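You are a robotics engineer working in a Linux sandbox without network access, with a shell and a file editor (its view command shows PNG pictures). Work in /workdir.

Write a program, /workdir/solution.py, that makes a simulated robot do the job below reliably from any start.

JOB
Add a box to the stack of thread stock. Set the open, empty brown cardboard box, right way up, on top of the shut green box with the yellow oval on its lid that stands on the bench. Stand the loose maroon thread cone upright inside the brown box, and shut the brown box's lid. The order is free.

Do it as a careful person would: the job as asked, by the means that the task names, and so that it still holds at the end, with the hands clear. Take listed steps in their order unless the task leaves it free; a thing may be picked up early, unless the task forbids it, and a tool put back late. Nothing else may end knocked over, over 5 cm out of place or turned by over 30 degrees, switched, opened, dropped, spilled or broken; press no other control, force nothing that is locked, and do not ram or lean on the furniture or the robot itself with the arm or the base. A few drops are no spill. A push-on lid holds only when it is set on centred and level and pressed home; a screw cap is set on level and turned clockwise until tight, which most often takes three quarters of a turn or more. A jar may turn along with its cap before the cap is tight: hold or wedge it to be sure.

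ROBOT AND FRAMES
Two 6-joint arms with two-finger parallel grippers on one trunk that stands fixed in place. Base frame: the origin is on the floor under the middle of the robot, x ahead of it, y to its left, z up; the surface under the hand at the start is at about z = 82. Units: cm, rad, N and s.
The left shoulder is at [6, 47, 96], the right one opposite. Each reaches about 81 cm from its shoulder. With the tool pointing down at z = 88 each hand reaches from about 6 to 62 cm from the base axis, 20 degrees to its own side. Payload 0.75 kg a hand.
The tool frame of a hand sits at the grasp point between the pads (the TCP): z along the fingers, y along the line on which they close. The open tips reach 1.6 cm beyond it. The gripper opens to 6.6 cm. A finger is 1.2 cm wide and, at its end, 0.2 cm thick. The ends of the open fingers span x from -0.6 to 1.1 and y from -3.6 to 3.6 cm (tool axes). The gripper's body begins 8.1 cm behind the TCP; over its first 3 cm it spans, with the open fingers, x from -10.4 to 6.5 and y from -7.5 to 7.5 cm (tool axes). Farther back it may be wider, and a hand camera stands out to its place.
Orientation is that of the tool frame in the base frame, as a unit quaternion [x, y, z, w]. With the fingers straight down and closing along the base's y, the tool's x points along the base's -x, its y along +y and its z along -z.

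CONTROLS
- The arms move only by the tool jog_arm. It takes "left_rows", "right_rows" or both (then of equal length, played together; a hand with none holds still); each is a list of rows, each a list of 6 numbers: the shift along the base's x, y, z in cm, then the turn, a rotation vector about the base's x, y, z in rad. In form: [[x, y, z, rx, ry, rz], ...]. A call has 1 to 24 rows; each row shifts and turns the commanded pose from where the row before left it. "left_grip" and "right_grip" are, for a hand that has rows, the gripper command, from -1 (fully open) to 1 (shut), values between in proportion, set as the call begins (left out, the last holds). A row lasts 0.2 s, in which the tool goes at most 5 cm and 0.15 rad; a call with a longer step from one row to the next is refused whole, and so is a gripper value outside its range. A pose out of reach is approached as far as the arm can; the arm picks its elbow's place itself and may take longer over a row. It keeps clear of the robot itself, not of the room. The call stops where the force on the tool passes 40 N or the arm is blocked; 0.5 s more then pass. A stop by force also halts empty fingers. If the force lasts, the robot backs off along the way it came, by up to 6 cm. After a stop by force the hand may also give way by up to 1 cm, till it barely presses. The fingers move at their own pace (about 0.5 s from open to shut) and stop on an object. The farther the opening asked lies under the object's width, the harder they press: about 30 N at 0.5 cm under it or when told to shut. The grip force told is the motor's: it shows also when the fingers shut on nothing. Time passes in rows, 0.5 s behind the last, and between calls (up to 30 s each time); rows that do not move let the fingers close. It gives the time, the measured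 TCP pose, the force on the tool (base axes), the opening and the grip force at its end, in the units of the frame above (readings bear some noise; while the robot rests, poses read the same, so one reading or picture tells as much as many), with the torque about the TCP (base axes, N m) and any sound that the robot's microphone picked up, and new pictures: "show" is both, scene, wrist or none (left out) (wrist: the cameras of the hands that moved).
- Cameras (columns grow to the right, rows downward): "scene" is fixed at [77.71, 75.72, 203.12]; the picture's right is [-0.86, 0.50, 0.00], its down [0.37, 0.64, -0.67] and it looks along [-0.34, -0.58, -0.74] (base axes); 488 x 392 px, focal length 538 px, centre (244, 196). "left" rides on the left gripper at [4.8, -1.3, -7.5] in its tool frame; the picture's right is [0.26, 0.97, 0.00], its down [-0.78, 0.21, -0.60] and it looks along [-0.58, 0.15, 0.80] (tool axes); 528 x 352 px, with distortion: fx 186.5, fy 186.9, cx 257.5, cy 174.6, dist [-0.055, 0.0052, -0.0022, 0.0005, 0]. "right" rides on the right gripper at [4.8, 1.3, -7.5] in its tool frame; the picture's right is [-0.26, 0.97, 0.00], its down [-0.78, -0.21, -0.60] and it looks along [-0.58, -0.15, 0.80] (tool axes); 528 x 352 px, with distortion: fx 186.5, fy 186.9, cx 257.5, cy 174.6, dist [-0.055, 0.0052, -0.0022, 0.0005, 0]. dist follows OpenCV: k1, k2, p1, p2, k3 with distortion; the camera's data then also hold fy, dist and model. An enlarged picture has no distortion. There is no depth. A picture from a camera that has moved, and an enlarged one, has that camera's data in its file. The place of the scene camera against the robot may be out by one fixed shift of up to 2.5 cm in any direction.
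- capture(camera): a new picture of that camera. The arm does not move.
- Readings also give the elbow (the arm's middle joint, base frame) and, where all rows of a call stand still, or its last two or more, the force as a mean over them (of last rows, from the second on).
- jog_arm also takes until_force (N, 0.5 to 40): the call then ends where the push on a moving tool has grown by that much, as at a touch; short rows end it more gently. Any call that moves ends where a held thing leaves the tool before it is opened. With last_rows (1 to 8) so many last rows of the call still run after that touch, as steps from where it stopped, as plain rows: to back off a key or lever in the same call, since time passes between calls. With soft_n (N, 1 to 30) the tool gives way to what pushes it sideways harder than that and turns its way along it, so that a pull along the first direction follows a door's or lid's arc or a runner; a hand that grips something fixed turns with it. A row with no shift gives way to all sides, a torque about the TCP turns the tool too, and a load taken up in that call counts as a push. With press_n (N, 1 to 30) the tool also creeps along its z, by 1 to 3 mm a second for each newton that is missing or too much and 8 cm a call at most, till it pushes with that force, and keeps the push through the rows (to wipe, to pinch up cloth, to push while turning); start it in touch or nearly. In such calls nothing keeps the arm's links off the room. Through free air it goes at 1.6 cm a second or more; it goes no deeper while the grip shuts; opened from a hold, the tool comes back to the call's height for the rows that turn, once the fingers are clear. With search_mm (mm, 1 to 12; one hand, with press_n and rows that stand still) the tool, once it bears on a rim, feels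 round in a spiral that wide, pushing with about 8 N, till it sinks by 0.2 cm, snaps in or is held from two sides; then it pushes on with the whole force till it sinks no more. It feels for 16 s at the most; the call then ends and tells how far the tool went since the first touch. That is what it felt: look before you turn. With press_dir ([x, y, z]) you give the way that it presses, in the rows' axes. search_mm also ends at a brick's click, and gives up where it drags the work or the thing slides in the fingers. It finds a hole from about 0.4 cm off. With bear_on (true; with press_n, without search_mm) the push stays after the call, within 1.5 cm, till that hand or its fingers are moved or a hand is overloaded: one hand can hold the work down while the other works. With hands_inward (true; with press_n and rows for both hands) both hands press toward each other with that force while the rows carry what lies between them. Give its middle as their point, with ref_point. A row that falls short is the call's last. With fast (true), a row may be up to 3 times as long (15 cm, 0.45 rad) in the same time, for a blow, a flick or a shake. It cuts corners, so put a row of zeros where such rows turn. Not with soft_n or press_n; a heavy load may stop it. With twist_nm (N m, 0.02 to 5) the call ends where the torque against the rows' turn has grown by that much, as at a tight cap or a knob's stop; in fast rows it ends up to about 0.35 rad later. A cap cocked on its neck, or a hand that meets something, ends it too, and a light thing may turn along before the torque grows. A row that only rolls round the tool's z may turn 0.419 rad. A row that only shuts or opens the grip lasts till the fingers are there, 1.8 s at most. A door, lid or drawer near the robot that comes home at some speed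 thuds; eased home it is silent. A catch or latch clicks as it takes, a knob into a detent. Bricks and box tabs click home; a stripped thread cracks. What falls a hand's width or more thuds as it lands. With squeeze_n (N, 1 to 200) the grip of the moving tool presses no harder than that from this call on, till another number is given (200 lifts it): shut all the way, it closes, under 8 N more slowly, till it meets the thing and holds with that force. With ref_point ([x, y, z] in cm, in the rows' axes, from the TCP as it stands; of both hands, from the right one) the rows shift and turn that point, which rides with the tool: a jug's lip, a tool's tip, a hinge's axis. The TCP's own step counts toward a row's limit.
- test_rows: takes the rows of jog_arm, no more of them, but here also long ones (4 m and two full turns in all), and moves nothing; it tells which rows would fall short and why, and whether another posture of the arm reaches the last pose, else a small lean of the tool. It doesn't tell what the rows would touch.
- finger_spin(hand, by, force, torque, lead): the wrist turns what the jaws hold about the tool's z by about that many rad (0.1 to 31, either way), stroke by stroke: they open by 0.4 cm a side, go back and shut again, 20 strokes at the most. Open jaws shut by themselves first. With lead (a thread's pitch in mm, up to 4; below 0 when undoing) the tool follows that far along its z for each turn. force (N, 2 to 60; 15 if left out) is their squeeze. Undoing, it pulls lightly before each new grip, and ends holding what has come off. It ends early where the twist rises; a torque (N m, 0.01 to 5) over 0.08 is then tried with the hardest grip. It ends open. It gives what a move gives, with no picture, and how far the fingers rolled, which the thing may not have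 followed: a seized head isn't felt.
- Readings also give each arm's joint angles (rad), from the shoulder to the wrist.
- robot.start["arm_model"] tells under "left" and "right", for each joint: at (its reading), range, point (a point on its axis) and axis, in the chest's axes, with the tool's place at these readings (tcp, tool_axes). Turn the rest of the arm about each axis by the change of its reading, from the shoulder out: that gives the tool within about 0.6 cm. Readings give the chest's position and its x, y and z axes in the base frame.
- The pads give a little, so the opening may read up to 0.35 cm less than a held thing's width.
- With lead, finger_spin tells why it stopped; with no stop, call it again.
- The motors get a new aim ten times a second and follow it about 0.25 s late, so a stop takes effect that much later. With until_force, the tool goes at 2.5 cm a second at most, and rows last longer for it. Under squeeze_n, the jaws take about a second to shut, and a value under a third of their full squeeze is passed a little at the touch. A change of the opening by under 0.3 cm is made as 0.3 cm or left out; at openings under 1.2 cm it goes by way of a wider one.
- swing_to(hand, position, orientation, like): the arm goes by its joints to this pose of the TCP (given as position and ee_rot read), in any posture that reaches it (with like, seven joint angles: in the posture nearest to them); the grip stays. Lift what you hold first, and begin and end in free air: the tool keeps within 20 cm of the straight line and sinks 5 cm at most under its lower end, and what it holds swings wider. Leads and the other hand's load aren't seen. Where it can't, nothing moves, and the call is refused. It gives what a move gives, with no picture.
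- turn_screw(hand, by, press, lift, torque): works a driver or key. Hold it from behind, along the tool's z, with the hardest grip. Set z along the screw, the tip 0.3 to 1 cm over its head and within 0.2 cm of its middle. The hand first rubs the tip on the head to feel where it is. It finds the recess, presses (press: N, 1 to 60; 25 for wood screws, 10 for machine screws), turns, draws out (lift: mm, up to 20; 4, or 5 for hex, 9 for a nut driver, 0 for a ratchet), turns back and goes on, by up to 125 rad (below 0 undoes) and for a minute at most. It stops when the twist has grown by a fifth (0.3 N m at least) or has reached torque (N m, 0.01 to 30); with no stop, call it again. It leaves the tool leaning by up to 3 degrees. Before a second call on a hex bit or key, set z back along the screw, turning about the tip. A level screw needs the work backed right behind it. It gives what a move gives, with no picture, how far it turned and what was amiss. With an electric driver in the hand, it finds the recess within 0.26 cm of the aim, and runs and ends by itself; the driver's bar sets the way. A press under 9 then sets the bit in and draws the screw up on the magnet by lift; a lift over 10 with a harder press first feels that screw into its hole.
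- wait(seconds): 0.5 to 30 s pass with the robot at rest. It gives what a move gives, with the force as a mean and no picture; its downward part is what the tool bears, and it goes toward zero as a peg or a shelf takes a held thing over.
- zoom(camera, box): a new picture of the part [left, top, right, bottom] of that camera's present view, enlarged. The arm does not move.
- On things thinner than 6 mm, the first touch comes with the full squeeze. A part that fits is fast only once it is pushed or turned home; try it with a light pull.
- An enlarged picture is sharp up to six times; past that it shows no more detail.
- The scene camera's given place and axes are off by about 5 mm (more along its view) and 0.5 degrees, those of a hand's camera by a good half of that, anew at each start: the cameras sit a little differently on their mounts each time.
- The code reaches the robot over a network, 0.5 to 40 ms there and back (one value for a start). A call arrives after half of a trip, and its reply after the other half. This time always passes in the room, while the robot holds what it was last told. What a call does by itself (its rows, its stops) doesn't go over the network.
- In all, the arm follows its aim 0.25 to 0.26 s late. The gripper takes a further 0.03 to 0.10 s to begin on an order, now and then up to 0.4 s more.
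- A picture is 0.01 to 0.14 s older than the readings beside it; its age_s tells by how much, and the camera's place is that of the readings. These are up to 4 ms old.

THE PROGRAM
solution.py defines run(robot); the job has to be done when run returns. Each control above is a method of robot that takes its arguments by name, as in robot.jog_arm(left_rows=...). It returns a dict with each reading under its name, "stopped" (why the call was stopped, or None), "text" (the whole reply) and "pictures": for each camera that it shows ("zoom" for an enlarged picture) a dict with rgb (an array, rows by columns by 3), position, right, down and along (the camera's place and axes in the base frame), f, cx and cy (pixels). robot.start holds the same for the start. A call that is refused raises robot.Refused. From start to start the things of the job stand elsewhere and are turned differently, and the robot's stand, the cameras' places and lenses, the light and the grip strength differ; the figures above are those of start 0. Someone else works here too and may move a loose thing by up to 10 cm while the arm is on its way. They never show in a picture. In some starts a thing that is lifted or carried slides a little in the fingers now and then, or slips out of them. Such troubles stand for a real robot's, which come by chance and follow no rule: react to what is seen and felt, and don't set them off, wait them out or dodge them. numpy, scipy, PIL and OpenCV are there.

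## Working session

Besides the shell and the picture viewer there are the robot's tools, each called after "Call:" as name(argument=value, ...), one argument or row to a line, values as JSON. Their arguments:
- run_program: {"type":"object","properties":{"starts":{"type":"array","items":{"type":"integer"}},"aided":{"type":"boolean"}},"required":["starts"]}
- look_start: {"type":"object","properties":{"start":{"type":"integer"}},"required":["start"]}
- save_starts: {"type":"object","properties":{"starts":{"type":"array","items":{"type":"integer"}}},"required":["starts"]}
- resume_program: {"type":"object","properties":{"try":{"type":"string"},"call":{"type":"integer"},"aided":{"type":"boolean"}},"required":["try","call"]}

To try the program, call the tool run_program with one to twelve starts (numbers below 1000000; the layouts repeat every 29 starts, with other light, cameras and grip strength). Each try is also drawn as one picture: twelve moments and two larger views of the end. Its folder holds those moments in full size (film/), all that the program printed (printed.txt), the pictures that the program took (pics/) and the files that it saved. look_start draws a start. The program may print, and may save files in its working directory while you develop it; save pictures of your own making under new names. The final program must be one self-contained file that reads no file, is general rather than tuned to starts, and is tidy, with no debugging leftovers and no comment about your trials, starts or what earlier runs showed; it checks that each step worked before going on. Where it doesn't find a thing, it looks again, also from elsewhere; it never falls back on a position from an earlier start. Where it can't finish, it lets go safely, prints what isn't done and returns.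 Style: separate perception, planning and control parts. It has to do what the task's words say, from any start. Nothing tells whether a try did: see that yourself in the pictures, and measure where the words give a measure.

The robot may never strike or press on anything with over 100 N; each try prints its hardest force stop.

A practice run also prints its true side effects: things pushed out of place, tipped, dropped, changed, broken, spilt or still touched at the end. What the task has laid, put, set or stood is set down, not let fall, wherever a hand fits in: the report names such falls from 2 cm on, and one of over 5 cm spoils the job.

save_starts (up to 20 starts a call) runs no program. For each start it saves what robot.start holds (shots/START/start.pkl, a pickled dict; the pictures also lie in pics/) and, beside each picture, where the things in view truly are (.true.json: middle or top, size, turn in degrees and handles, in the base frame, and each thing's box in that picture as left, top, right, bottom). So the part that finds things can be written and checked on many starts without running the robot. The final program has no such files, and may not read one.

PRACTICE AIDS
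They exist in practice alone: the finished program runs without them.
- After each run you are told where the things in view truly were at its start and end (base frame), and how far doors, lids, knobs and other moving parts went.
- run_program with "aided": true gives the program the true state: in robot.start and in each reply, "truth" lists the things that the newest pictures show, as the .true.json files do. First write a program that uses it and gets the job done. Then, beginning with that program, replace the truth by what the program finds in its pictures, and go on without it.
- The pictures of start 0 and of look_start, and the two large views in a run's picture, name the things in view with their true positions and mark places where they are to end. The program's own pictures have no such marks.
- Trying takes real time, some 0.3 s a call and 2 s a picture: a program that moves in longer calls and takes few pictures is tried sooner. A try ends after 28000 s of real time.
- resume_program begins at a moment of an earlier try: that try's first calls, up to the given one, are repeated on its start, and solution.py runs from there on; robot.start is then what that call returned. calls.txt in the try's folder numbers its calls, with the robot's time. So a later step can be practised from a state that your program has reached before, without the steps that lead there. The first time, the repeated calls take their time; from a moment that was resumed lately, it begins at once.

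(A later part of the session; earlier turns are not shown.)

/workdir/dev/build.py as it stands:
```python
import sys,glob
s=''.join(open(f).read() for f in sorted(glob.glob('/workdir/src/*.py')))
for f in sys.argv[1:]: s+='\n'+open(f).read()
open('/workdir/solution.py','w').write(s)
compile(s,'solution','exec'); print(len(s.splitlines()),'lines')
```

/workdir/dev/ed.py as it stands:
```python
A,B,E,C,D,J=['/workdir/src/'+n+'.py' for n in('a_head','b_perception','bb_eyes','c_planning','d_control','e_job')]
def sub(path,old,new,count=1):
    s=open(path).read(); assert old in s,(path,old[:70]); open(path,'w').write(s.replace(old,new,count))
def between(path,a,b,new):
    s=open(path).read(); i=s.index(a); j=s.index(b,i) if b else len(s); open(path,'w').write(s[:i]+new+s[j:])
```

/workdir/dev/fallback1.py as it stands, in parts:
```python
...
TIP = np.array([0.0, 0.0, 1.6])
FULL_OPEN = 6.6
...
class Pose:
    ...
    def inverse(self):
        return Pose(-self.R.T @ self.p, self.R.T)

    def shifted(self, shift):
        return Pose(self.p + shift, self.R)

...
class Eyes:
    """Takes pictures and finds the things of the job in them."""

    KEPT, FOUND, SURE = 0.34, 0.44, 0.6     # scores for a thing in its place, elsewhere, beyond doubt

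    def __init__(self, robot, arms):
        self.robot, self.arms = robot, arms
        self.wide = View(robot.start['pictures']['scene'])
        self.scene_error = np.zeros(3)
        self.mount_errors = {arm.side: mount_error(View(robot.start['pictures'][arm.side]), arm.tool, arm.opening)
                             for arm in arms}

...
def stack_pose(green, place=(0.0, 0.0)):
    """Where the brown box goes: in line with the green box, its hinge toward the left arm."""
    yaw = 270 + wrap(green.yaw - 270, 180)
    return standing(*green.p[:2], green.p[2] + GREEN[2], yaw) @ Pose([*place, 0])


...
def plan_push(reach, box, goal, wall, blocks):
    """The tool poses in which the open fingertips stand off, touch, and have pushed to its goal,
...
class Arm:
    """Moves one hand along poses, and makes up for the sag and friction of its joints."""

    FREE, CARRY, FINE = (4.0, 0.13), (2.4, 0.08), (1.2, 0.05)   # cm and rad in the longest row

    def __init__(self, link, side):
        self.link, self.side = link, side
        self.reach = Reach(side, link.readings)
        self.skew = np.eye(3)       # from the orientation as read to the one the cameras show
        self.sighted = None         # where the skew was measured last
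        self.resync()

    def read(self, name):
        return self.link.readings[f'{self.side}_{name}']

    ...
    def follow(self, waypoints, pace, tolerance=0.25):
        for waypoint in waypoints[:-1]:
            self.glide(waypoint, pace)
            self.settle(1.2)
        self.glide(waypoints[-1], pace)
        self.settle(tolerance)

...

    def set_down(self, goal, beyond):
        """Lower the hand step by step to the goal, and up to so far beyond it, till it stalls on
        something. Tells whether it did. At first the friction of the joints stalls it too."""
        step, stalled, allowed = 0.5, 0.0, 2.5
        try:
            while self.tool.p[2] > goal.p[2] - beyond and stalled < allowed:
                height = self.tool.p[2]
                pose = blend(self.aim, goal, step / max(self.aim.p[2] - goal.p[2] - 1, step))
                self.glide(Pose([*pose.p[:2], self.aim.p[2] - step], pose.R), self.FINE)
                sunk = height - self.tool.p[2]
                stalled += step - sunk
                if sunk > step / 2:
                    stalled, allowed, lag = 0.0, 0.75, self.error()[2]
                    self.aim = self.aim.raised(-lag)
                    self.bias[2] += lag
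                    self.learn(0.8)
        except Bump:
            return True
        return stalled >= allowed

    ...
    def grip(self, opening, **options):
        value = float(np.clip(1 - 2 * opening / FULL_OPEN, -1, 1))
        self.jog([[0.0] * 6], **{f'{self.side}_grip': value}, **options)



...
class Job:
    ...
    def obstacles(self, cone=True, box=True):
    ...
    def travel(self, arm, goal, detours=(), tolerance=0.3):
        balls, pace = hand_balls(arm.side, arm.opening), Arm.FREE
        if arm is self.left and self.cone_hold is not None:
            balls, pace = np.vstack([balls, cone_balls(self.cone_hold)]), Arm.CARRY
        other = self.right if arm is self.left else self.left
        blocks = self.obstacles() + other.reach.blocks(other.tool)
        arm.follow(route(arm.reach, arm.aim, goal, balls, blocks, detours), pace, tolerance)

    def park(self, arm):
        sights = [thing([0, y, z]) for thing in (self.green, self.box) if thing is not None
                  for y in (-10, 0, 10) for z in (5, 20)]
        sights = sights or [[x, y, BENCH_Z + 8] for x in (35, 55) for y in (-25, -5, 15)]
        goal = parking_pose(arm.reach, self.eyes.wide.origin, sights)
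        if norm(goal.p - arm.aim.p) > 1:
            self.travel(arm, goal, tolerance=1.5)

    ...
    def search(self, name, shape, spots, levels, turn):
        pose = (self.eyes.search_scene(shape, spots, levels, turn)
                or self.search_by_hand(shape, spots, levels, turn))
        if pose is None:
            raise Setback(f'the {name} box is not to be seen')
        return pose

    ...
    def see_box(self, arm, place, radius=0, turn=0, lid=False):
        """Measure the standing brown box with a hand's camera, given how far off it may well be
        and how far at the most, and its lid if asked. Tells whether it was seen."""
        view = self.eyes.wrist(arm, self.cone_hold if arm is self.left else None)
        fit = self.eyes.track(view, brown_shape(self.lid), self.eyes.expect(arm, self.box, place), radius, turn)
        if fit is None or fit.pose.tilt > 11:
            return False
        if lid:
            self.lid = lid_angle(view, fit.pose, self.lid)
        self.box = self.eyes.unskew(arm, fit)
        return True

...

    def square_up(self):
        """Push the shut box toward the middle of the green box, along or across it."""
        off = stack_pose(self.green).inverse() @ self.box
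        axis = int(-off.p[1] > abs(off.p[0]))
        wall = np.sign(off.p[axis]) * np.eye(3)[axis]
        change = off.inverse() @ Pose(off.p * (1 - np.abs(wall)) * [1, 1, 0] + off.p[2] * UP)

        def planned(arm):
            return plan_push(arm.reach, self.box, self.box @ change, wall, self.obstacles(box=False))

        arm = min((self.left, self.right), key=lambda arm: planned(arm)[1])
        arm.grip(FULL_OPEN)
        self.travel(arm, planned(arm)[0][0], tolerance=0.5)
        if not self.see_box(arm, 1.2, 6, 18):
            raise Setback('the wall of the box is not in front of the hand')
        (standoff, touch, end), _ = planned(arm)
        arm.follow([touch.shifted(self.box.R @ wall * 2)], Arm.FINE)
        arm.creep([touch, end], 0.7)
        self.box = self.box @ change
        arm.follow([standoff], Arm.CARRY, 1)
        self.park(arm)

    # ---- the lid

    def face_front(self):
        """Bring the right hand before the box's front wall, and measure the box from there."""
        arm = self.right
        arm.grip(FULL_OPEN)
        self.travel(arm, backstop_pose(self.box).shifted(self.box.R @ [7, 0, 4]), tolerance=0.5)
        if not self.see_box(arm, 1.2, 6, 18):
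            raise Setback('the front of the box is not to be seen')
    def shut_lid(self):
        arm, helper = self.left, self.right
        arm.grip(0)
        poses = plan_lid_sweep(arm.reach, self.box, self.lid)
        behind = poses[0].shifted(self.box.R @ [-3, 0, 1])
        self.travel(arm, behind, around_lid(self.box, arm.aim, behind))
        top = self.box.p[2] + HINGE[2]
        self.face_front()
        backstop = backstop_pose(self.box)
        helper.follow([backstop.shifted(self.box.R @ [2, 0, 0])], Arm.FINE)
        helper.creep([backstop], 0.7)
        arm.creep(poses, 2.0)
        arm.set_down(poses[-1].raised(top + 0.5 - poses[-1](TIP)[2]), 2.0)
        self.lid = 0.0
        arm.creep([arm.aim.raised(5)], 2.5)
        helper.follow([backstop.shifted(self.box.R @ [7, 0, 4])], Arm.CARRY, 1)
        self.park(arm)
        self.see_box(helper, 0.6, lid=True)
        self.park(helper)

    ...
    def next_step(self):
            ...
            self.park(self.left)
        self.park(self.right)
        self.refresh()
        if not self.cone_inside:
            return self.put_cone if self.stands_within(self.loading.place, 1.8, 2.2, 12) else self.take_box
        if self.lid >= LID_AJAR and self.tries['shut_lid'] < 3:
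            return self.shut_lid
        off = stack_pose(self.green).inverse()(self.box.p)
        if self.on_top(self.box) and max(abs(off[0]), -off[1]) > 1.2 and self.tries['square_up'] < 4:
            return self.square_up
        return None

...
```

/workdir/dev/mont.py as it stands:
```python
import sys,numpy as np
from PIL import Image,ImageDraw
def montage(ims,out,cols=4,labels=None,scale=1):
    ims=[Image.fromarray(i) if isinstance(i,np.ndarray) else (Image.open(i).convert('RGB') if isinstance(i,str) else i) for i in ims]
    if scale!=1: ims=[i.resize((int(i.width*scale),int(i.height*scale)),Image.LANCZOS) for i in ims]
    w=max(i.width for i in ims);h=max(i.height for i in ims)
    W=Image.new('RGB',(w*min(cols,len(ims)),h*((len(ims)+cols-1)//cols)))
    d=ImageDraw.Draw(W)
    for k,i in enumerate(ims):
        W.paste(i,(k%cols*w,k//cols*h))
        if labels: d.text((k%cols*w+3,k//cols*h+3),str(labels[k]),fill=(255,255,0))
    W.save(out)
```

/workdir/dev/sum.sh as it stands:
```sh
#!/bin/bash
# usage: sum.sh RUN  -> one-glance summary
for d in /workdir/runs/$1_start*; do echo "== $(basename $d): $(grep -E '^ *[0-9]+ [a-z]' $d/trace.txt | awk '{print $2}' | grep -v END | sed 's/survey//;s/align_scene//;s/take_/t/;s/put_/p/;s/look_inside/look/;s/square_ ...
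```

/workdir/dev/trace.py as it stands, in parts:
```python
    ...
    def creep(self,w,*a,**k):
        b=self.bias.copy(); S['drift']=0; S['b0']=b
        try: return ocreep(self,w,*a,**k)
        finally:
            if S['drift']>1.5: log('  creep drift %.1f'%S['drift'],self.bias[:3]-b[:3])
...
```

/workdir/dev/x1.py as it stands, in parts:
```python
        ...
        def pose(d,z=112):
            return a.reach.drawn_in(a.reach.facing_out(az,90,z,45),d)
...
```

```bash
cd /workdir; sed -n 208,231p src/e_job.py; cat dev/marg.py; bash dev/sum.sh 023 | head -80
```

```text
            shift = self.see_cone(4)
            if shift is None or norm(shift) > 1.5:
                raise Setback('the cone is not between the fingers')
            grasp = grasp.shifted(shift)
            miss = grasp(TIP) - arm.tool(TIP)
            if (np.abs(miss @ grasp.R) < [0.2, 0.5, 0.4]).all():
                break
            arm.creep([grasp], 0.9)
        arm.grip(0, squeeze_n=18)
        if not self.gripping():
            raise Setback('the fingers missed the cone')
        seen, meant = arm.tool.inverse() @ self.cone, cone_hold(self.loading.lean)
        self.cone_hold = Pose(seen.p, turn_between(meant.R[:, 2], seen.R[:, 2]) @ meant.R)
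        self.grip_opening = arm.opening

    def gripping(self):
        return 1.2 < self.left.opening < 4.8

    def check_cone(self):
        """Follow the cone as it slides in the fingers; their opening tells how high up they hold it."""
        if not self.gripping():
            raise Setback('the cone is not in the fingers')
        sunk = height_of_width(self.left.opening) - self.cone_hold.inverse()(TIP)[2]
        self.cone_hold = self.cone_hold @ Pose(-sunk * UP)
import sys,glob,re,numpy as np
for d in sorted(sum((glob.glob(f'/workdir/runs/{r}_start*') for r in sys.argv[1:]),[])):
    T=open(d+'/trace.txt').read().splitlines(); o=[]; ph=''
    for k,l in enumerate(T):
        m=re.match(r' *(\d+) ([a-zA-Z_]+) .*maxtilt (\d+)',l)
        if m:
            if int(m[3])>6: o.append(f'tilt{m[3]}@{ph}')
            ph=m[2]
        m=re.search(r'fit(\d+) ([BG]) (\w+) ([\d.]+)/(\d+)',l)
        if m and 'sweep' not in l and (float(m[4])<.42 or 'REJ' in l): o.append(f'f{m[1]}{m[2]}{m[3][0]}{m[4]}/{m[5]}{"R" if "REJ" in l else ""}@{ph}')
        m=re.search(r'-> (\w+) err \[([^\]]*)\] y(-?\d+)',l)
        if m:
            e=np.array(m[2].split(),float)
            if np.linalg.norm(e)>2 or abs(int(m[3]))>4: o.append(f'E{re.search(r"fit(.\d)",T[k-1])[1]}{e.tolist()}y{m[3]}@{ph}')
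        m=re.search(r'grip left -0.36.*?C/B\[([^\]]*)\] t(\d+)',l)
        if m:
            z=float(m[1].split()[2])
            if z>.45 or int(m[2])>6: o.append(f'rel z{z} t{m[2]}')
        m=re.search(r'grip right -0.27.*?B/G\[([^\]]*)\] y(-?\d+) t(\d+)',l)
        if m and ph=='put_box' and int(m[3])>4: o.append(f'boxrel t{m[3]}')
        m=re.search(r'check_cone tip \[([^\]]*)\] W([\d.]+)',l)
        if m and float(m[2])<3.66 and not any(x.startswith('W') for x in o): o.append('W'+m[2])
    F=0
    for l in open(d+'/jogs.txt'):
        f=np.linalg.norm(np.array(re.findall(r'\[([^\]]*)\]',l)[1].split(),float))
        if f>F: F,n=f,l.split()[0]
    if F>33: o.append('F%.0f@%s'%(F,n))
    print(d.split('/')[-1],' '.join(o))
== 023_start103:   tcone tbox pbox pcone look lid sq 
189   SOUND ['heard: thud']
221 END B/G[-1.   0.6 -0. ] y-1 t0 C/B[ 1.7 -0.4 -0.1] t0 L-0 maxtilt 0 cpu 21
== 023_start40:   tcone tbox pbox tbox pbox pcone look lid sq 
196   SOUND ['heard: thud']
226 END B/G[-0.8  0.3 -0. ] y7 t0 C/B[ 1.1 -1.5 -0.1] t0 L-0 maxtilt 0 cpu 25
== 023_start41:   tcone recover tcone tbox pbox pcone look lid sq 
 16 SETBACK the cone is no longer where it was
181   SOUND ['heard: thud']
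210 END B/G[-0.3  0.  -0. ] y-1 t0 C/B[ 1.3 -3.4 -0.1] t0 L-0 maxtilt 0 cpu 25
== 023_start42:   tcone tbox pbox tbox pbox pcone look lid sq 
219   SOUND ['heard: thud']
248 END B/G[-0.7  0.2 -0. ] y2 t0 C/B[ 1.4 -2.  -0.1] t0 L-0 maxtilt 0 cpu 25
== 023_start43:   tcone tbox pbox pcone look lid sq 
206 END B/G[-0.1 -0.6 -0. ] y0 t0 C/B[ 1.3 -3.5 -0.1] t0 L-0 maxtilt 0 cpu 24
== 023_start44:   tcone tbox pbox pcone look lid sq 
164   SOUND ['heard: thud']
199 END B/G[-0.2  0.5 -0. ] y0 t0 C/B[ 1.2 -2.2 -0.1] t0 L-0 maxtilt 0 cpu 27
== 023_start45:   tcone tbox pbox pcone look lid sq recover sq recover sq 
182   SOUND ['heard: thud']
195 SETBACK the wall of the box is not in front of the hand
208 SETBACK the wall of the box is not in front of the hand
240 END B/G[-0.3  0.8 -0. ] y1 t0 C/B[ 1.3 -2.1 -0.1] t0 L-0 maxtilt 0 cpu 26
== 023_start46:   tcone tbox pbox pcone look lid sq 
197   SOUND ['heard: thud']
228 END B/G[-0.4 -0.4 -0. ] y-1 t0 C/B[ 1.7 -2.2 -0.1] t0 L-0 maxtilt 0 cpu 32
== 023_start47:   tcone tbox pbox pcone look lid sq sq sq sq 
251 END B/G[-1.   0.1 -0. ] y0 t0 C/B[ 1.2 -1.7 -0.1] t0 L-0 maxtilt 0 cpu 31
== 023_start48:   tcone tbox pbox pcone look lid sq 
180   SOUND ['heard: thud']
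213 END B/G[-0.8  0.8 -0. ] y1 t0 C/B[ 1.8 -1.7 -0.1] t0 L-0 maxtilt 0 cpu 26
== 023_start49:   tcone tbox pbox pcone look lid sq 
163   SOUND ['heard: thud']
195 END B/G[-0.8  0.6 -0. ] y-1 t0 C/B[ 1.8 -2.2 -0.1] t0 L-0 maxtilt 0 cpu 20
== 023_start50:   tcone tbox pbox tbox pbox pcone look lid sq 
217   SOUND ['heard: thud']
252 END B/G[ 0.7  0.3 -0. ] y-2 t0 C/B[ 0.8 -3.2 -0.1] t0 L-0 maxtilt 0 cpu 34
```

```bash
cd /workdir; cp -r src src_v4; sed -n '/shut_lid/,$p' runs/023_start47/trace.txt | cut -c1-170; echo; sed -n '/shut_lid/,$p' runs/023_start45/trace.txt | cut -c1-170
```

```text
142 shut_lid B/G[-0.7 -2.2 -0. ] y-1 t0 C/B[ 1.2 -1.7 -0.1] t0 L112 maxtilt 0
143   grip left 1.00 -> 0.0
148   grip right -1.00 -> 6.57
151   fit30 B wrist 0.66/95 s1 t1.8 d[ 0.1 -1.3 -0.5] err[ 0.3 -0.3 -0.5] y1 t*0 
151       -> right err [ 0.2 -0.1 -0.1] y1 skew [ 0.3 -1.9  2. ]
178   set_down True at -0.3 stretch 49.0 lean 41
184   fit31 B wrist 0.62/68 s0 t0.7 d[-0.   0.1 -0.2] err[ 0.3 -0.5 -0.2] y1 t*0 
184       -> right err [ 0.3 -0.4 -0.1] y1 skew [ 0.9 -2.1  1.9]
186   fit32 G scene 0.79/175 s0 t0.1 d[-0.   0.1  0. ] err[0.1 0.9 0. ] y0 t*0 
187   fit33 B scene 0.63/133 s2 t0.1 d[-0.3  1.6  0. ] err[0.1 1.3 0.1] y1 t*0 
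187   refresh lid 0 off [-1.5 -2.4 11.8] yaw -0
187 square_up B/G[-1.2 -2.3 -0. ] y-1 t0 C/B[ 1.3 -1.6 -0.1] t0 L-0 maxtilt 0
188   grip left -1.00 -> 6.61
190   fit34 B wrist 0.68/71 s6 t3.2 d[-0.3 -2.7  1.1] err[-0.5 -1.4  1.1] y-0 t*0 
190       -> left err [-0.7 -1.   0.2] y1 skew [-0.2  5.4  2.3]
204   fit35 G scene 0.77/151 s0 t0.2 d[-0. -0.  0.] err[0.1 0.9 0. ] y0 t*0 
205   fit36 B scene 0.60/133 s4 t0.1 d[0.8 2.2 0. ] err[0.1 1.2 0.1] y0 t*0 
205   refresh lid 0 off [-1.5  0.1 11.8] yaw 0
205 square_up B/G[-1.2  0.1 -0. ] y0 t0 C/B[ 1.3 -1.7 -0.1] t0 L-0 maxtilt 0
206   grip left -1.00 -> 6.61
209   fit37 B wrist 0.53/65 s3 t5.1 d[-0.5 -0.2 -0.1] err[ 0.   1.1 -0. ] y1 t*0 
209       -> left err [ 0.2  1.2 -0.3] y0 skew [0.8 0.4 1.6]
220   fit38 G scene 0.79/173 s0 t0.1 d[-0.  0.  0.] err[0.1 0.9 0. ] y0 t*0 
221   fit39 B scene 0.58/133 s1 t0.1 d[-0.1  1.3  0. ] err[0.1 1.2 0.1] y-0 t*0 
221   refresh lid 0 off [-1.3  0.1 11.8] yaw -0
221 square_up B/G[-1.   0.1 -0. ] y0 t0 C/B[ 1.2 -1.7 -0.1] t0 L-0 maxtilt 0
222   grip left -1.00 -> 6.61
225   fit40 B wrist 0.52/63 s1 t0.5 d[ 0.5  0.6 -0.2] err[ 0.6  1.7 -0.2] y0 t*0 
225       -> left err [ 0.7  1.7 -0.2] y-0 skew [ 0.7 -0.1  1.5]
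235   fit41 G scene 0.78/174 s0 t0.1 d[-0. -0.  0.] err[0.1 0.9 0. ] y0 t*0 
236   fit42 B scene 0.57/133 s1 t0.1 d[-0.5  0.7  0. ] err[0.1 1.2 0.1] y-0 t*0 
236   refresh lid 0 off [-1.3  0.1 11.8] yaw -0
236 square_up B/G[-1.   0.1 -0. ] y0 t0 C/B[ 1.2 -1.7 -0.1] t0 L-0 maxtilt 0
237   grip left -1.00 -> 6.61
240   fit43 B wrist 0.52/63 s1 t0.4 d[ 0.5  0.5 -0.1] err[ 0.7  1.7 -0.1] y-0 t*0 
240       -> left err [ 0.7  1.7 -0.1] y-0 skew [ 0.6 -0.5  1.5]
250   fit44 G scene 0.78/174 s0 t0.1 d[-0. -0.  0.] err[0.1 0.9 0. ] y-0 t*0 
251   fit45 B scene 0.57/133 s1 t0.1 d[-0.6  0.8  0. ] err[0.1 1.2 0.1] y-0 t*0 
251   refresh lid 0 off [-1.3  0.1 11.8] yaw -0
251 END B/G[-1.   0.1 -0. ] y0 t0 C/B[ 1.2 -1.7 -0.1] t0 L-0 maxtilt 0 cpu 31

149 shut_lid B/G[ 0.3 -4.3 -0. ] y1 t0 C/B[ 1.3 -2.  -0.1] t0 L112 maxtilt 0
150   grip left 1.00 -> 0.0
153   grip right -1.00 -> 6.6
155   fit32 B wrist 0.67/109 s6 t5.7 d[-1.7  1.1  0.1] err[-1.2  1.2  0.1] y-0 t*0 
155       -> right err [-0.4  0.8 -0.8] y-1 skew [ 5.5  0.2 -1.8]
182   SOUND ['heard: thud']
184   set_down True at -0.7 stretch 51.9 lean 41
189   fit33 B wrist 0.62/66 s1 t0.6 d[-0.3  0.4 -0.1] err[-0.6  0.7 -0.9] y-0 t*0 
189       -> right err [-0.5  0.7 -0.9] y-0 skew [ 5.6 -0.3 -1.9]
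191   fit34 G scene 0.76/186 s0 t0.2 d[0.  0.1 0. ] err[0.4 0.4 0. ] y-0 t*0 
192   fit35 B scene 0.61/132 s0 t0.1 d[ 0.5 -0.4  0. ] err[0.  0.3 0.1] y-0 t*0 
192   refresh lid 0 off [-0.1 -4.7 11.8] yaw -0
192 square_up B/G[-0.2 -4.3 -0. ] y0 t0 C/B[ 1.2 -2.1 -0.1] t0 L-0 maxtilt 0
193   grip right -1.00 -> 6.6
195   fit36 B wrist 0.68/82 s18 t11.2 d[0.3 2.  3.3] err[-0.5  1.7  3.2] y0 t*0 
195 SETBACK the wall of the box is not in front of the hand
195 recover B/G[-0.2 -4.3 -0. ] y0 t0 C/B[ 1.2 -2.1 -0.1] t0 L-0 maxtilt 0
196   grip left -1.00 -> 6.6
197   grip right -0.27 -> 4.19
200   creep drift 2.0 [-0.3 -0.8  1.9]
203   fit37 G scene 0.76/185 s0 t0.1 d[-0. -0.  0.] err[0.4 0.4 0. ] y-0 t*0 
204   fit38 B scene 0.61/132 s0 t0.1 d[0. 0. 0.] err[0.  0.3 0.1] y-0 t*0 
204   refresh lid 0 off [-0.1 -4.7 11.8] yaw -0
204 square_up B/G[-0.2 -4.3 -0. ] y0 t0 C/B[ 1.2 -2.1 -0.1] t0 L-0 maxtilt 0
205   grip right -1.00 -> 6.6
208   fit39 B wrist 0.68/84 s18 t11.2 d[0.2 1.9 3.3] err[-0.5  1.6  3.2] y0 t*0 
208 SETBACK the wall of the box is not in front of the hand
208 recover B/G[-0.2 -4.3 -0. ] y0 t0 C/B[ 1.2 -2.1 -0.1] t0 L-0 maxtilt 0
209   grip left -1.00 -> 6.6
210   grip right -0.27 -> 4.19
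213   creep drift 1.8 [ 0.2 -0.6  1.6]
216   fit40 G scene 0.77/185 s0 t0.1 d[ 0. -0.  0.] err[0.4 0.4 0. ] y-0 t*0 
217   fit41 B scene 0.62/132 s0 t0.1 d[-0. -0.  0.] err[0.  0.3 0.1] y-0 t*0 
217   refresh lid 0 off [-0.1 -4.7 11.8] yaw -0
217 square_up B/G[-0.2 -4.3 -0. ] y0 t0 C/B[ 1.2 -2.1 -0.1] t0 L-0 maxtilt 0
218   grip right -1.00 -> 6.6
221   fit42 B wrist 0.66/86 s17 t10.7 d[0.3 1.9 3.1] err[-0.3  1.6  3.1] y1 t*0 
221       -> right err [-0.6  1.1  0.6] y-0 skew [-1.7  7.5 -3.2]
239   fit43 G scene 0.74/149 s0 t0.2 d[-0.  0.  0.] err[0.3 0.4 0. ] y-0 t*0 
240   fit44 B scene 0.62/133 s1 t0.1 d[ 1.1 -0.7  0. ] err[0.1 0.3 0.1] y-1 t*0 
240   refresh lid 0 off [-0.2  0.5 11.8] yaw 0
240 END B/G[-0.3  0.8 -0. ] y1 t0 C/B[ 1.3 -2.1 -0.1] t0 L-0 maxtilt 0 cpu 26
```

```bash
cd /workdir; for d in runs/021_start* runs/023_start*; do echo "$(basename $d) $(sed -n '/^ *[0-9]* shut_lid/,$p' $d/trace.txt | grep -A1 'B wrist' | grep -v '^--' | sed -E 's/ +/ /g' | awk '/fit/{printf " | %s %s", $2, $5} /->/{ $1="";$2=""; sub(/skew.*/,""); printf "%s", $0}' | cut -c1-330)"; done
```

```text
021_start11  | fit35 0.63/97  right err [ 0.5 -0.1 0.1] y1  | fit36 0.57/71  right err [ 0.6 -0.3 0.2] y-0  | fit39 0.65/70  left err [-0.4 -2.2 0.9] y0 
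021_start15  | fit39 0.68/105  right err [ 0. 0.7 -0.3] y0  | fit40 0.68/69  right err [-0. 0.6 -0.4] y0  | fit43 0.59/38  left err [-0.1 -0. -0.1] y0 
021_start17  | fit33 0.72/105  right err [ 0.3 0.5 -0.3] y-1  | fit34 0.70/68  right err [ 0.3 0.1 -0.3] y-1  | fit37 0.67/73  left err [-1.2 -1. -0.1] y-1 
021_start18  | fit31 0.70/101  right err [ 0.6 0.1 -0.1] y-1  | fit32 0.68/68  right err [ 0.6 -0.2 -0.1] y-1  | fit35 0.68/74  left err [-0.6 -1.2 0.2] y-0 
021_start20  | fit29 0.66/114  right err [-0.2 0.5 -0.5] y-0  | fit30 0.60/68  right err [-0.1 -0.1 -0.5] y-0  | fit33 0.66/78  right err [-0.5 1. 0.3] y-0 
021_start21  | fit38 0.61/100  right err [-0.3 0.7 -0.8] y-0  | fit39 0.60/68  right err [-0.4 0.4 -0.8] y-0  | fit42 0.54/39  left err [ 1.3 2.5 -0.1] y-0 
021_start26  | fit38 0.65/95  right err [0.1 0.2 0.2] y-0  | fit39 0.63/69  right err [ 0.1 -0.1 0.2] y1  | fit42 0.59/42  left err [0.7 0.3 0.4] y1 
021_start7  | fit31 0.63/99  right err [ 0.5 -0. 0.4] y0  | fit32 0.69/67  right err [ 0.6 -0. 0.5] y0  | fit35 0.62/89  left err [-1.1 1.5 0.3] y18  | fit38 0.56/68  left err [ 0.2 0.4 -0.4] y1 
023_start103  | fit31 0.71/107  right err [-0.7 1. -0.8] y0  | fit32 0.63/65  right err [-0.6 0.7 -0.8] y1  | fit35 0.66/79  right err [-0.5 1.4 0.8] y1 
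023_start40  | fit34 0.66/96  right err [0.2 0.2 0.1] y0  | fit35 0.67/68  right err [ 0.3 -0.1 0.1] y0  | fit38 0.65/85  left err [-1.1 -0.3 1.1] y14 
023_start41  | fit35 0.65/107  right err [-0.4 0.5 -0.6] y0  | fit36 0.63/70  right err [-0.3 -0.1 -0.6] y1  | fit39 0.69/82  left err [-0.5 0.5 0. ] y1 
023_start42  | fit35 0.69/92  right err [0.4 0.1 0.4] y0  | fit36 0.62/68  right err [ 0.5 -0.6 0.4] y0  | fit39 0.72/73  left err [0.4 0. 0.3] y0 
023_start43  | fit32 0.58/108  right err [ 0.8 -0.3 0. ] y-1  | fit33 0.58/68  right err [ 0.8 -0.3 0.1] y-1  | fit36 0.66/72  left err [-1.8 -1.2 -0.2] y-0 
023_start44  | fit34 0.61/112  right err [-0.2 0.5 -0.7] y0  | fit35 0.60/69  right err [-0.2 0.7 -0.6] y0  | fit38 0.53/39  left err [-0.2 0.1 -0.2] y0 
023_start45  | fit32 0.67/109  right err [-0.4 0.8 -0.8] y-1  | fit33 0.62/66  right err [-0.5 0.7 -0.9] y-0  | fit36 0.68/82 | fit39 0.68/84 | fit42 0.66/86  right err [-0.6 1.1 0.6] y-0 
023_start46  | fit39 0.68/103  right err [ 0.5 0.2 -0.2] y-1  | fit40 0.67/67  right err [ 0.6 0. -0.2] y-1  | fit43 0.67/72  left err [-1.3 -1.1 -0. ] y-0 
023_start47  | fit30 0.66/95  right err [ 0.2 -0.1 -0.1] y1  | fit31 0.62/68  right err [ 0.3 -0.4 -0.1] y1  | fit34 0.68/71  left err [-0.7 -1. 0.2] y1  | fit37 0.53/65  left err [ 0.2 1.2 -0.3] y0  | fit40 0.52/63  left err [ 0.7 1.7 -0.2] y-0  | fit43 0.52/63  left err [ 0.7 1.7 -0.1] y-0 
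023_start48  | fit34 0.64/114  right err [ 0.1 0.1 -0.3] y-2  | fit35 0.57/65  right err [ 0.2 0.4 -0.4] y-1  | fit38 0.58/87  right err [ 0.1 -0.1 0.2] y-1 
023_start49  | fit28 0.72/117  right err [-0.1 0.5 -0.6] y-0  | fit29 0.64/64  right err [ 0.2 -0.5 -0.6] y0  | fit32 0.67/77  right err [-0.3 1.1 0.2] y0 
023_start50  | fit37 0.60/98  right err [-0.1 0.8 -0.7] y-1  | fit38 0.57/69  right err [-0.1 0.4 -0.7] y-1  | fit41 0.54/39  left err [ 1.1 2.2 -0.4] y-1 
```

```bash
cd /workdir; grep -h "fit38" runs/023_start40/trace.txt; grep -h "fit35" runs/021_start7/trace.txt; python - <<'E'
import glob,re,numpy as np
S=[]
for f in glob.glob('/workdir/runs/02[13]_start*/trace.txt'):
    for l in open(f):
        m=re.search(r'skew \[([^\]]*)\]',l)
        if m: S.append(np.array(m[1].split(),float))
S=np.array(S); t=np.hypot(S[:,0],S[:,1]); print(len(S),np.percentile(t,[50,90,99,100]),np.abs(S[:,2]).max())
E
sed -n '170,190p' runs/023_start45/jogs.txt | cut -c1-150; grep -n "set_down" runs/023_start45/trace.txt; awk '$1>=176 && $1<=185' runs/023_start45/jogs.txt | cut -c1-160
```

```text
212   fit38 B wrist 0.65/85 s9 t5.4 d[-0.8 -1.7  2.5] err[-0.9 -0.4  2.5] y14 t*0 FAR near0.51
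196   fit35 B wrist 0.62/89 s1 t2.4 d[-1.8  0.6  0.7] err[-1.1  1.4  0.7] y18 t*0 FAR near0.49
217 [ 2.78028775  5.66903635 10.0754673  15.11621646] 6.1
202 246s right 1 [ 30.3 -47.  112.2] [ 6.8 -0.5  8.2] 4.19  B/G[-0.2 -4.3 -0. ] y0 t0 C/B[ 1.2 -2.1 -0.1] t0 L-0
205 247s right 1 [ 30.3 -47.  112. ] [10.5 -0.8  8.8] 6.6  B/G[-0.2 -4.3 -0. ] y0 t0 C/B[ 1.2 -2.1 -0.1] t0 L-0
206 252s right 19 [ 18.8   0.3 101.9] [  2.1 -20.9  -4.5] 6.6  B/G[-0.2 -4.3 -0. ] y0 t0 C/B[ 1.2 -2.1 -0.1] t0 L-0
207 252s right 1 [ 18.5   0.6 102.2] [  1.  -19.1  -3.3] 6.6  B/G[-0.2 -4.3 -0. ] y0 t0 C/B[ 1.2 -2.1 -0.1] t0 L-0
209 253s left 1 [ 30.1  46.8 112.5] [ 0.   0.8 -0.5] 6.6  B/G[-0.2 -4.3 -0. ] y0 t0 C/B[ 1.2 -2.1 -0.1] t0 L-0
210 254s right 1 [ 18.4   0.7 102.3] [  1.7 -16.9  -2.7] 4.19  B/G[-0.2 -4.3 -0. ] y0 t0 C/B[ 1.2 -2.1 -0.1] t0 L-0
211 255s right 3 [ 18.4   0.8 103.8] [  1.9 -15.7  -6.5] 4.19  B/G[-0.2 -4.3 -0. ] y0 t0 C/B[ 1.2 -2.1 -0.1] t0 L-0
212 256s right 3 [ 18.4   0.9 105.6] [ 1.1 -8.5 -9. ] 4.19  B/G[-0.2 -4.3 -0. ] y0 t0 C/B[ 1.2 -2.1 -0.1] t0 L-0
213 258s right 3 [ 18.4   0.9 107.6] [ 1.3 -3.2 -8.3] 4.19  B/G[-0.2 -4.3 -0. ] y0 t0 C/B[ 1.2 -2.1 -0.1] t0 L-0
214 262s right 19 [ 29.9 -47.3 114. ] [-10.7  -0.1 -12.1] 4.19  B/G[-0.2 -4.3 -0. ] y0 t0 C/B[ 1.2 -2.1 -0.1] t0 L-0
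215 263s right 1 [ 30.2 -47.1 112.4] [ 3.8 -1.   8.5] 4.19  B/G[-0.2 -4.3 -0. ] y0 t0 C/B[ 1.2 -2.1 -0.1] t0 L-0
218 264s right 1 [ 30.3 -47.1 112.1] [ 7.1 -0.3  8.9] 6.6  B/G[-0.2 -4.3 -0. ] y0 t0 C/B[ 1.2 -2.1 -0.1] t0 L-0
219 269s right 19 [ 18.7   0.3 101.9] [  2.2 -20.7  -5.4] 6.6  B/G[-0.2 -4.3 -0. ] y0 t0 C/B[ 1.2 -2.1 -0.1] t0 L-0
220 269s right 1 [ 18.4   0.7 102.4] [  2.1 -22.   -4.7] 6.6  B/G[-0.2 -4.3 -0. ] y0 t0 C/B[ 1.2 -2.1 -0.1] t0 L-0
222 272s right 6 [ 21.4   1.7 100.2] [-1.9  6.1  5.4] 6.6  B/G[-0.2 -4.3 -0. ] y0 t0 C/B[ 1.2 -2.1 -0.1] t0 L-0
223 272s right 1 [22.   1.5 99.5] [-1.7 10.8  2.8] 6.6  B/G[-0.2 -4.3 -0. ] y0 t0 C/B[ 1.2 -2.1 -0.1] t0 L-0
224 273s right 1 [22.   1.4 99.5] [ 0.5  5.9 -1. ] 6.6  B/G[-0.2 -4.3 -0. ] y0 t0 C/B[ 1.2 -2.1 -0.1] t0 L-0
225 274s right 1 [22.   1.4 99.4] [ 0.2 15.4 -2.1] 6.6  B/G[-0.2 -4.3 -0. ] y0 t0 C/B[ 1.2 -2.1 -0.1] t0 L-0
226 275s right 1 [22.4  1.3 99.4] [-1.1 11.9 -2.3] 6.6  B/G[-0.2 -4.3 -0. ] y0 t0 C/B[ 1.2 -2.1 -0.1] t0 L-0
227 276s right 1 [23.2  1.2 99.4] [-0.5 -3.1 -6.4] 6.6  B/G[-0.2 -4.3 -0. ] y0 t0 C/B[ 1.2 -2.1 -0.1] t0 L-0
228 276s right 1 [23.8  1.4 99.6] [-2.   2.4 -6.8] 6.6  B/G[-0.3 -3.9 -0. ] y1 t0 C/B[ 1.3 -2.1 -0.1] t0 L-0
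35: 72   set_down True at 0.5 stretch 52.5 lean 13
40: 85   set_down True at -0.1 stretch 53.2 lean 14
59:121   set_down True at -0.7 stretch 54.8 lean 18
76:184   set_down True at -0.7 stretch 51.9 lean 41
176 208s left 1 [ 35.   -2.2 107.5] [ 3.8 -4.2  7.3] 0.0  B/G[-0.1 -4.3 -0. ] y0 t0 C/B[ 1.3 -2.1 -0.1] t0 L18
177 209s left 1 [ 34.9  -2.1 106.5] [ 6.2 -7.1  6.7] 0.0  B/G[-0.1 -4.3 -0. ] y0 t0 C/B[ 1.3 -2.1 -0.1] t0 L12
178 210s left 1 [ 34.9  -2.1 106.1] [ 6.3 -8.6  7.9] 0.0  B/G[-0.1 -4.3 -0. ] y0 t0 C/B[ 1.3 -2.1 -0.1] t0 L10
179 211s left 1 [ 34.8  -2.1 105.7] [  7.3 -10.3   8.2] 0.0  B/G[-0.1 -4.3 -0. ] y0 t0 C/B[ 1.3 -2.1 -0.1] t0 L7
180 212s left 1 [ 34.8  -2.1 105.3] [ 7.3 -8.6  9.6] 0.0  B/G[-0.1 -4.3 -0. ] y0 t0 C/B[ 1.2 -2.1 -0.2] t0 L4
181 212s left 1 [ 34.8  -2.1 105. ] [ 6.4 -7.5  8.5] 0.0  B/G[-0.1 -4.3 -0. ] y0 t0 C/B[ 1.2 -2.1 -0.1] t0 L2
182 213s left 1 [ 34.8  -2.1 104.7] [  8.6 -10.9  13.8] 0.0  B/G[-0.1 -4.3 -0. ] y0 t0 C/B[ 1.2 -2.1 -0.2] t0 L-0
183 214s left 1 [ 34.8  -2.1 104.7] [ 2.5 -2.2 10.5] 0.0  B/G[-0.1 -4.3 -0. ] y0 t0 C/B[ 1.2 -2.1 -0.2] t0 L-0
184 214s left 1 [ 34.8  -2.1 104.7] [ 7.4 -8.9 18.5] 0.0  B/G[-0.1 -4.3 -0. ] y0 t0 C/B[ 1.3 -2.1 -0.2] t0 L-0
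185 216s left 4 [ 34.7  -1.8 105.4] [-12.4  15.3  -8.1] 0.0  B/G[-0.2 -4.3 -0. ] y0 t0 C/B[ 1.2 -2.1 -0.1] t0 L-0
```

```bash
cd /workdir; python - <<'E'
import glob,re,numpy as np
for f in glob.glob('/workdir/runs/02[13]_start*/trace.txt'):
    T=open(f).read().splitlines()
    for k,l in enumerate(T):
        m=re.search(r'skew \[([^\]]*)\]',l)
        if m:
            s=np.array(m[1].split(),float)
            if np.hypot(s[0],s[1])>7: print(f.split('/')[3],T[k-1][:110],'\n     ',l.strip()[:100])
E
cat dev/fits.py; python dev/fits.py 023_start40 38 ; cp pics/z.png pics/z1.png
```

```text
021_start21  35   fit17 B wrist 0.57/157 s12 t9.1 d[ 1.  -1.8 -0.2] err[ 1.1 -0.6 -0.2] y5 t*0  
      35       -> right err [-0.2  0.8 -1. ] y1 skew [ 7.8  4.6 -3.8]
023_start45  41   fit15 B wrist 0.46/115 s5 t5.4 d[ 0.2 -1.6  0.2] err[ 0.2 -0.6  0.4] y-1 t*0  
      41       -> right err [ 0.   0.3 -0.2] y-1 skew [ 8.9  4.8 -1.2]
023_start45 221   fit42 B wrist 0.66/86 s17 t10.7 d[0.3 1.9 3.1] err[-0.3  1.6  3.1] y1 t*0  
      221       -> right err [-0.6  1.1  0.6] y-0 skew [-1.7  7.5 -3.2]
023_start40 112   fit26 B wrist 0.48/166 s3 t1.8 d[ 1.1 -1.  -0.1] err[ 1.6  0.1 -0.1] y-0 t*0  
      112       -> left err [ 1.3 -0.1 -0.4] y0 skew [-6.   4.9  2.9]
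023_start40 115   fit27 B wrist 0.59/101 s1 t1.3 d[-0.9  0.1 -0.2] err[ 0.5 -0.  -0.6] y0 t*0  
      115       -> left err [ 0.8 -0.2 -0.5] y0 skew [-6.5  3.7  2.6]
023_start40 122   fit28 B wrist 0.51/95 s0 t0.8 d[-0.1  0.2 -0.1] err[ 0.7 -0.1 -0.6] y0 t*0  
      122       -> left err [ 0.8 -0.2 -0.6] y0 skew [-7.3  3.3  2.5]
023_start40 155   fit29 B wrist 0.55/130 s9 t3.1 d[ 0.7 -0.6  1.5] err[ 1.2 -0.7  0.8] y0 t*0  
      155       -> left err [ 0.8 -0.6  0.5] y0 skew [-6.3  6.4  2.7]
023_start40 212   fit38 B wrist 0.65/85 s9 t5.4 d[-0.8 -1.7  2.5] err[-0.9 -0.4  2.5] y14 t*0 FAR near0.51 
      212       -> left err [-1.1 -0.3  1.1] y14 skew [-3.9 11.2  3.1]
021_start11 126   fit29 B wrist 0.48/94 s2 t1.1 d[-0.8  0.5 -0.3] err[ 0.9  0.1 -0.2] y0 t*0  
      126       -> left err [ 1.1 -0.  -0.2] y0 skew [-6.7  2.5  0.9]
021_start11 132   fit30 B wrist 0.42/81 s1 t0.3 d[-0.3 -0.1 -0.1] err[ 0.9 -0.1 -0.3] y0 t*0  
      132       -> left err [ 0.9 -0.1 -0.3] y0 skew [-6.9  2.2  1.1]
021_start11 167   fit31 B wrist 0.61/129 s6 t3.7 d[ 0.8 -0.6  1.2] err[ 1.3 -0.7  0.9] y1 t*0  
      167       -> left err [ 0.8 -0.6  0.5] y0 skew [-5.9  5.8  0.9]
021_start11 224   fit39 B wrist 0.65/70 s19 t8.6 d[-0.1 -2.9  3.4] err[-0.2 -2.7  3.4] y-1 t*0  
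      224       -> left err [-0.4 -2.2  0.9] y0 skew [-4.9 14.3  2.9]
023_start50  36   fit16 B wrist 0.52/154 s12 t9.9 d[ 1.8 -1.8 -0.1] err[ 1.  -0.8 -0.2] y4 t*0  
      36       -> right err [-0.3  1.  -1. ] y0 skew [ 8.9  4.3 -3.9]
023_start103 202   fit35 B wrist 0.66/79 s18 t10.8 d[-0.3  1.6  3.3] err[-0.2  1.7  3.2] y1 t*0  
      202       -> right err [-0.5  1.4  0.8] y1 skew [-0.9  7.3 -1.4]
import sys,glob;sys.path.insert(0,'/workdir/dev')
from mont import *
fs=[]
for a in sys.argv[1:]:
    if a.isdigit(): fs.append(d+'/fit%02d.jpg'%int(a))
    else: d=sorted(glob.glob('/workdir/runs/*'+a))[-1]
montage(fs,'/workdir/pics/z.png',cols=4 if len(fs)>9 else 3,scale=.7 if len(fs)>9 else .85)
```

View /workdir/runs/023_start40/fit38.jpg

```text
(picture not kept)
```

```bash
cd /workdir/dev; cat > e71.py <<'E'
from ed import *
between(J,"    def square_up(self):","    # ---- the lid",'''    def square_up(self):
        """Push the shut box toward the middle of the green box, along or across it."""
        off = stack_pose(self.green).inverse() @ self.box
        axis = int(-off.p[1] > abs(off.p[0]))
        wall = np.sign(off.p[axis]) * np.eye(3)[axis]
        slack = 0.5 * (self.tries['square_up'] - 1)
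        goal = stack_pose(self.green, (off.p * (1 - np.abs(wall)) - slack * wall)[:2])
        plans = {arm: plan_push(arm.reach, self.box, goal, wall, self.obstacles(box=False))
                 for arm in (self.left, self.right)}
        arm = min(plans, key=lambda arm: plans[arm][1])
        standoff, touch, end = plans[arm][0]
        arm.grip(FULL_OPEN)
        self.travel(arm, standoff, tolerance=0.5)
        arm.follow([touch.shifted(self.box.R @ wall * 2.5)], Arm.FINE)
        arm.creep([touch, end], 0.7)
        self.box = goal
        arm.follow([standoff], Arm.CARRY, 1)
        self.park(arm)

''')
sub(J,"max(abs(off[0]), -off[1]) > 1.2 and self.tries['square_up'] < 4","max(abs(off[0]), -off[1]) > 1.5 and self.tries['square_up'] < 4")
sub(J,"fit.pose.tilt > 11","fit.pose.tilt > 14")
sub(J,"poses[-1](TIP)[2]), 2.0)","poses[-1](TIP)[2]), 2.0, Arm.GENTLE)")
sub(E,"KEPT, FOUND, SURE = 0.34,","KEPT, FOUND, SURE = 0.32,")
sub(D,"    FREE, CARRY, FINE = (4.0, 0.13), (2.4, 0.08), (1.2, 0.05)   # cm and rad in the longest row","    # Paces, as the cm and rad of the longest row.\n    FREE, CARRY, FINE, GENTLE = (4.0, 0.13), (2.4, 0.08), (1.2, 0.05), (0.12, 0.05)")
sub(D,"def set_down(self, goal, beyond):","def set_down(self, goal, beyond, pace=FINE):")
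sub(D,"self.aim.p[2] - step], pose.R), self.FINE)","self.aim.p[2] - step], pose.R), pace)")
E
python e71.py; cd ..; python dev/build.py dev/trace.py
```

```text
1981 lines
```

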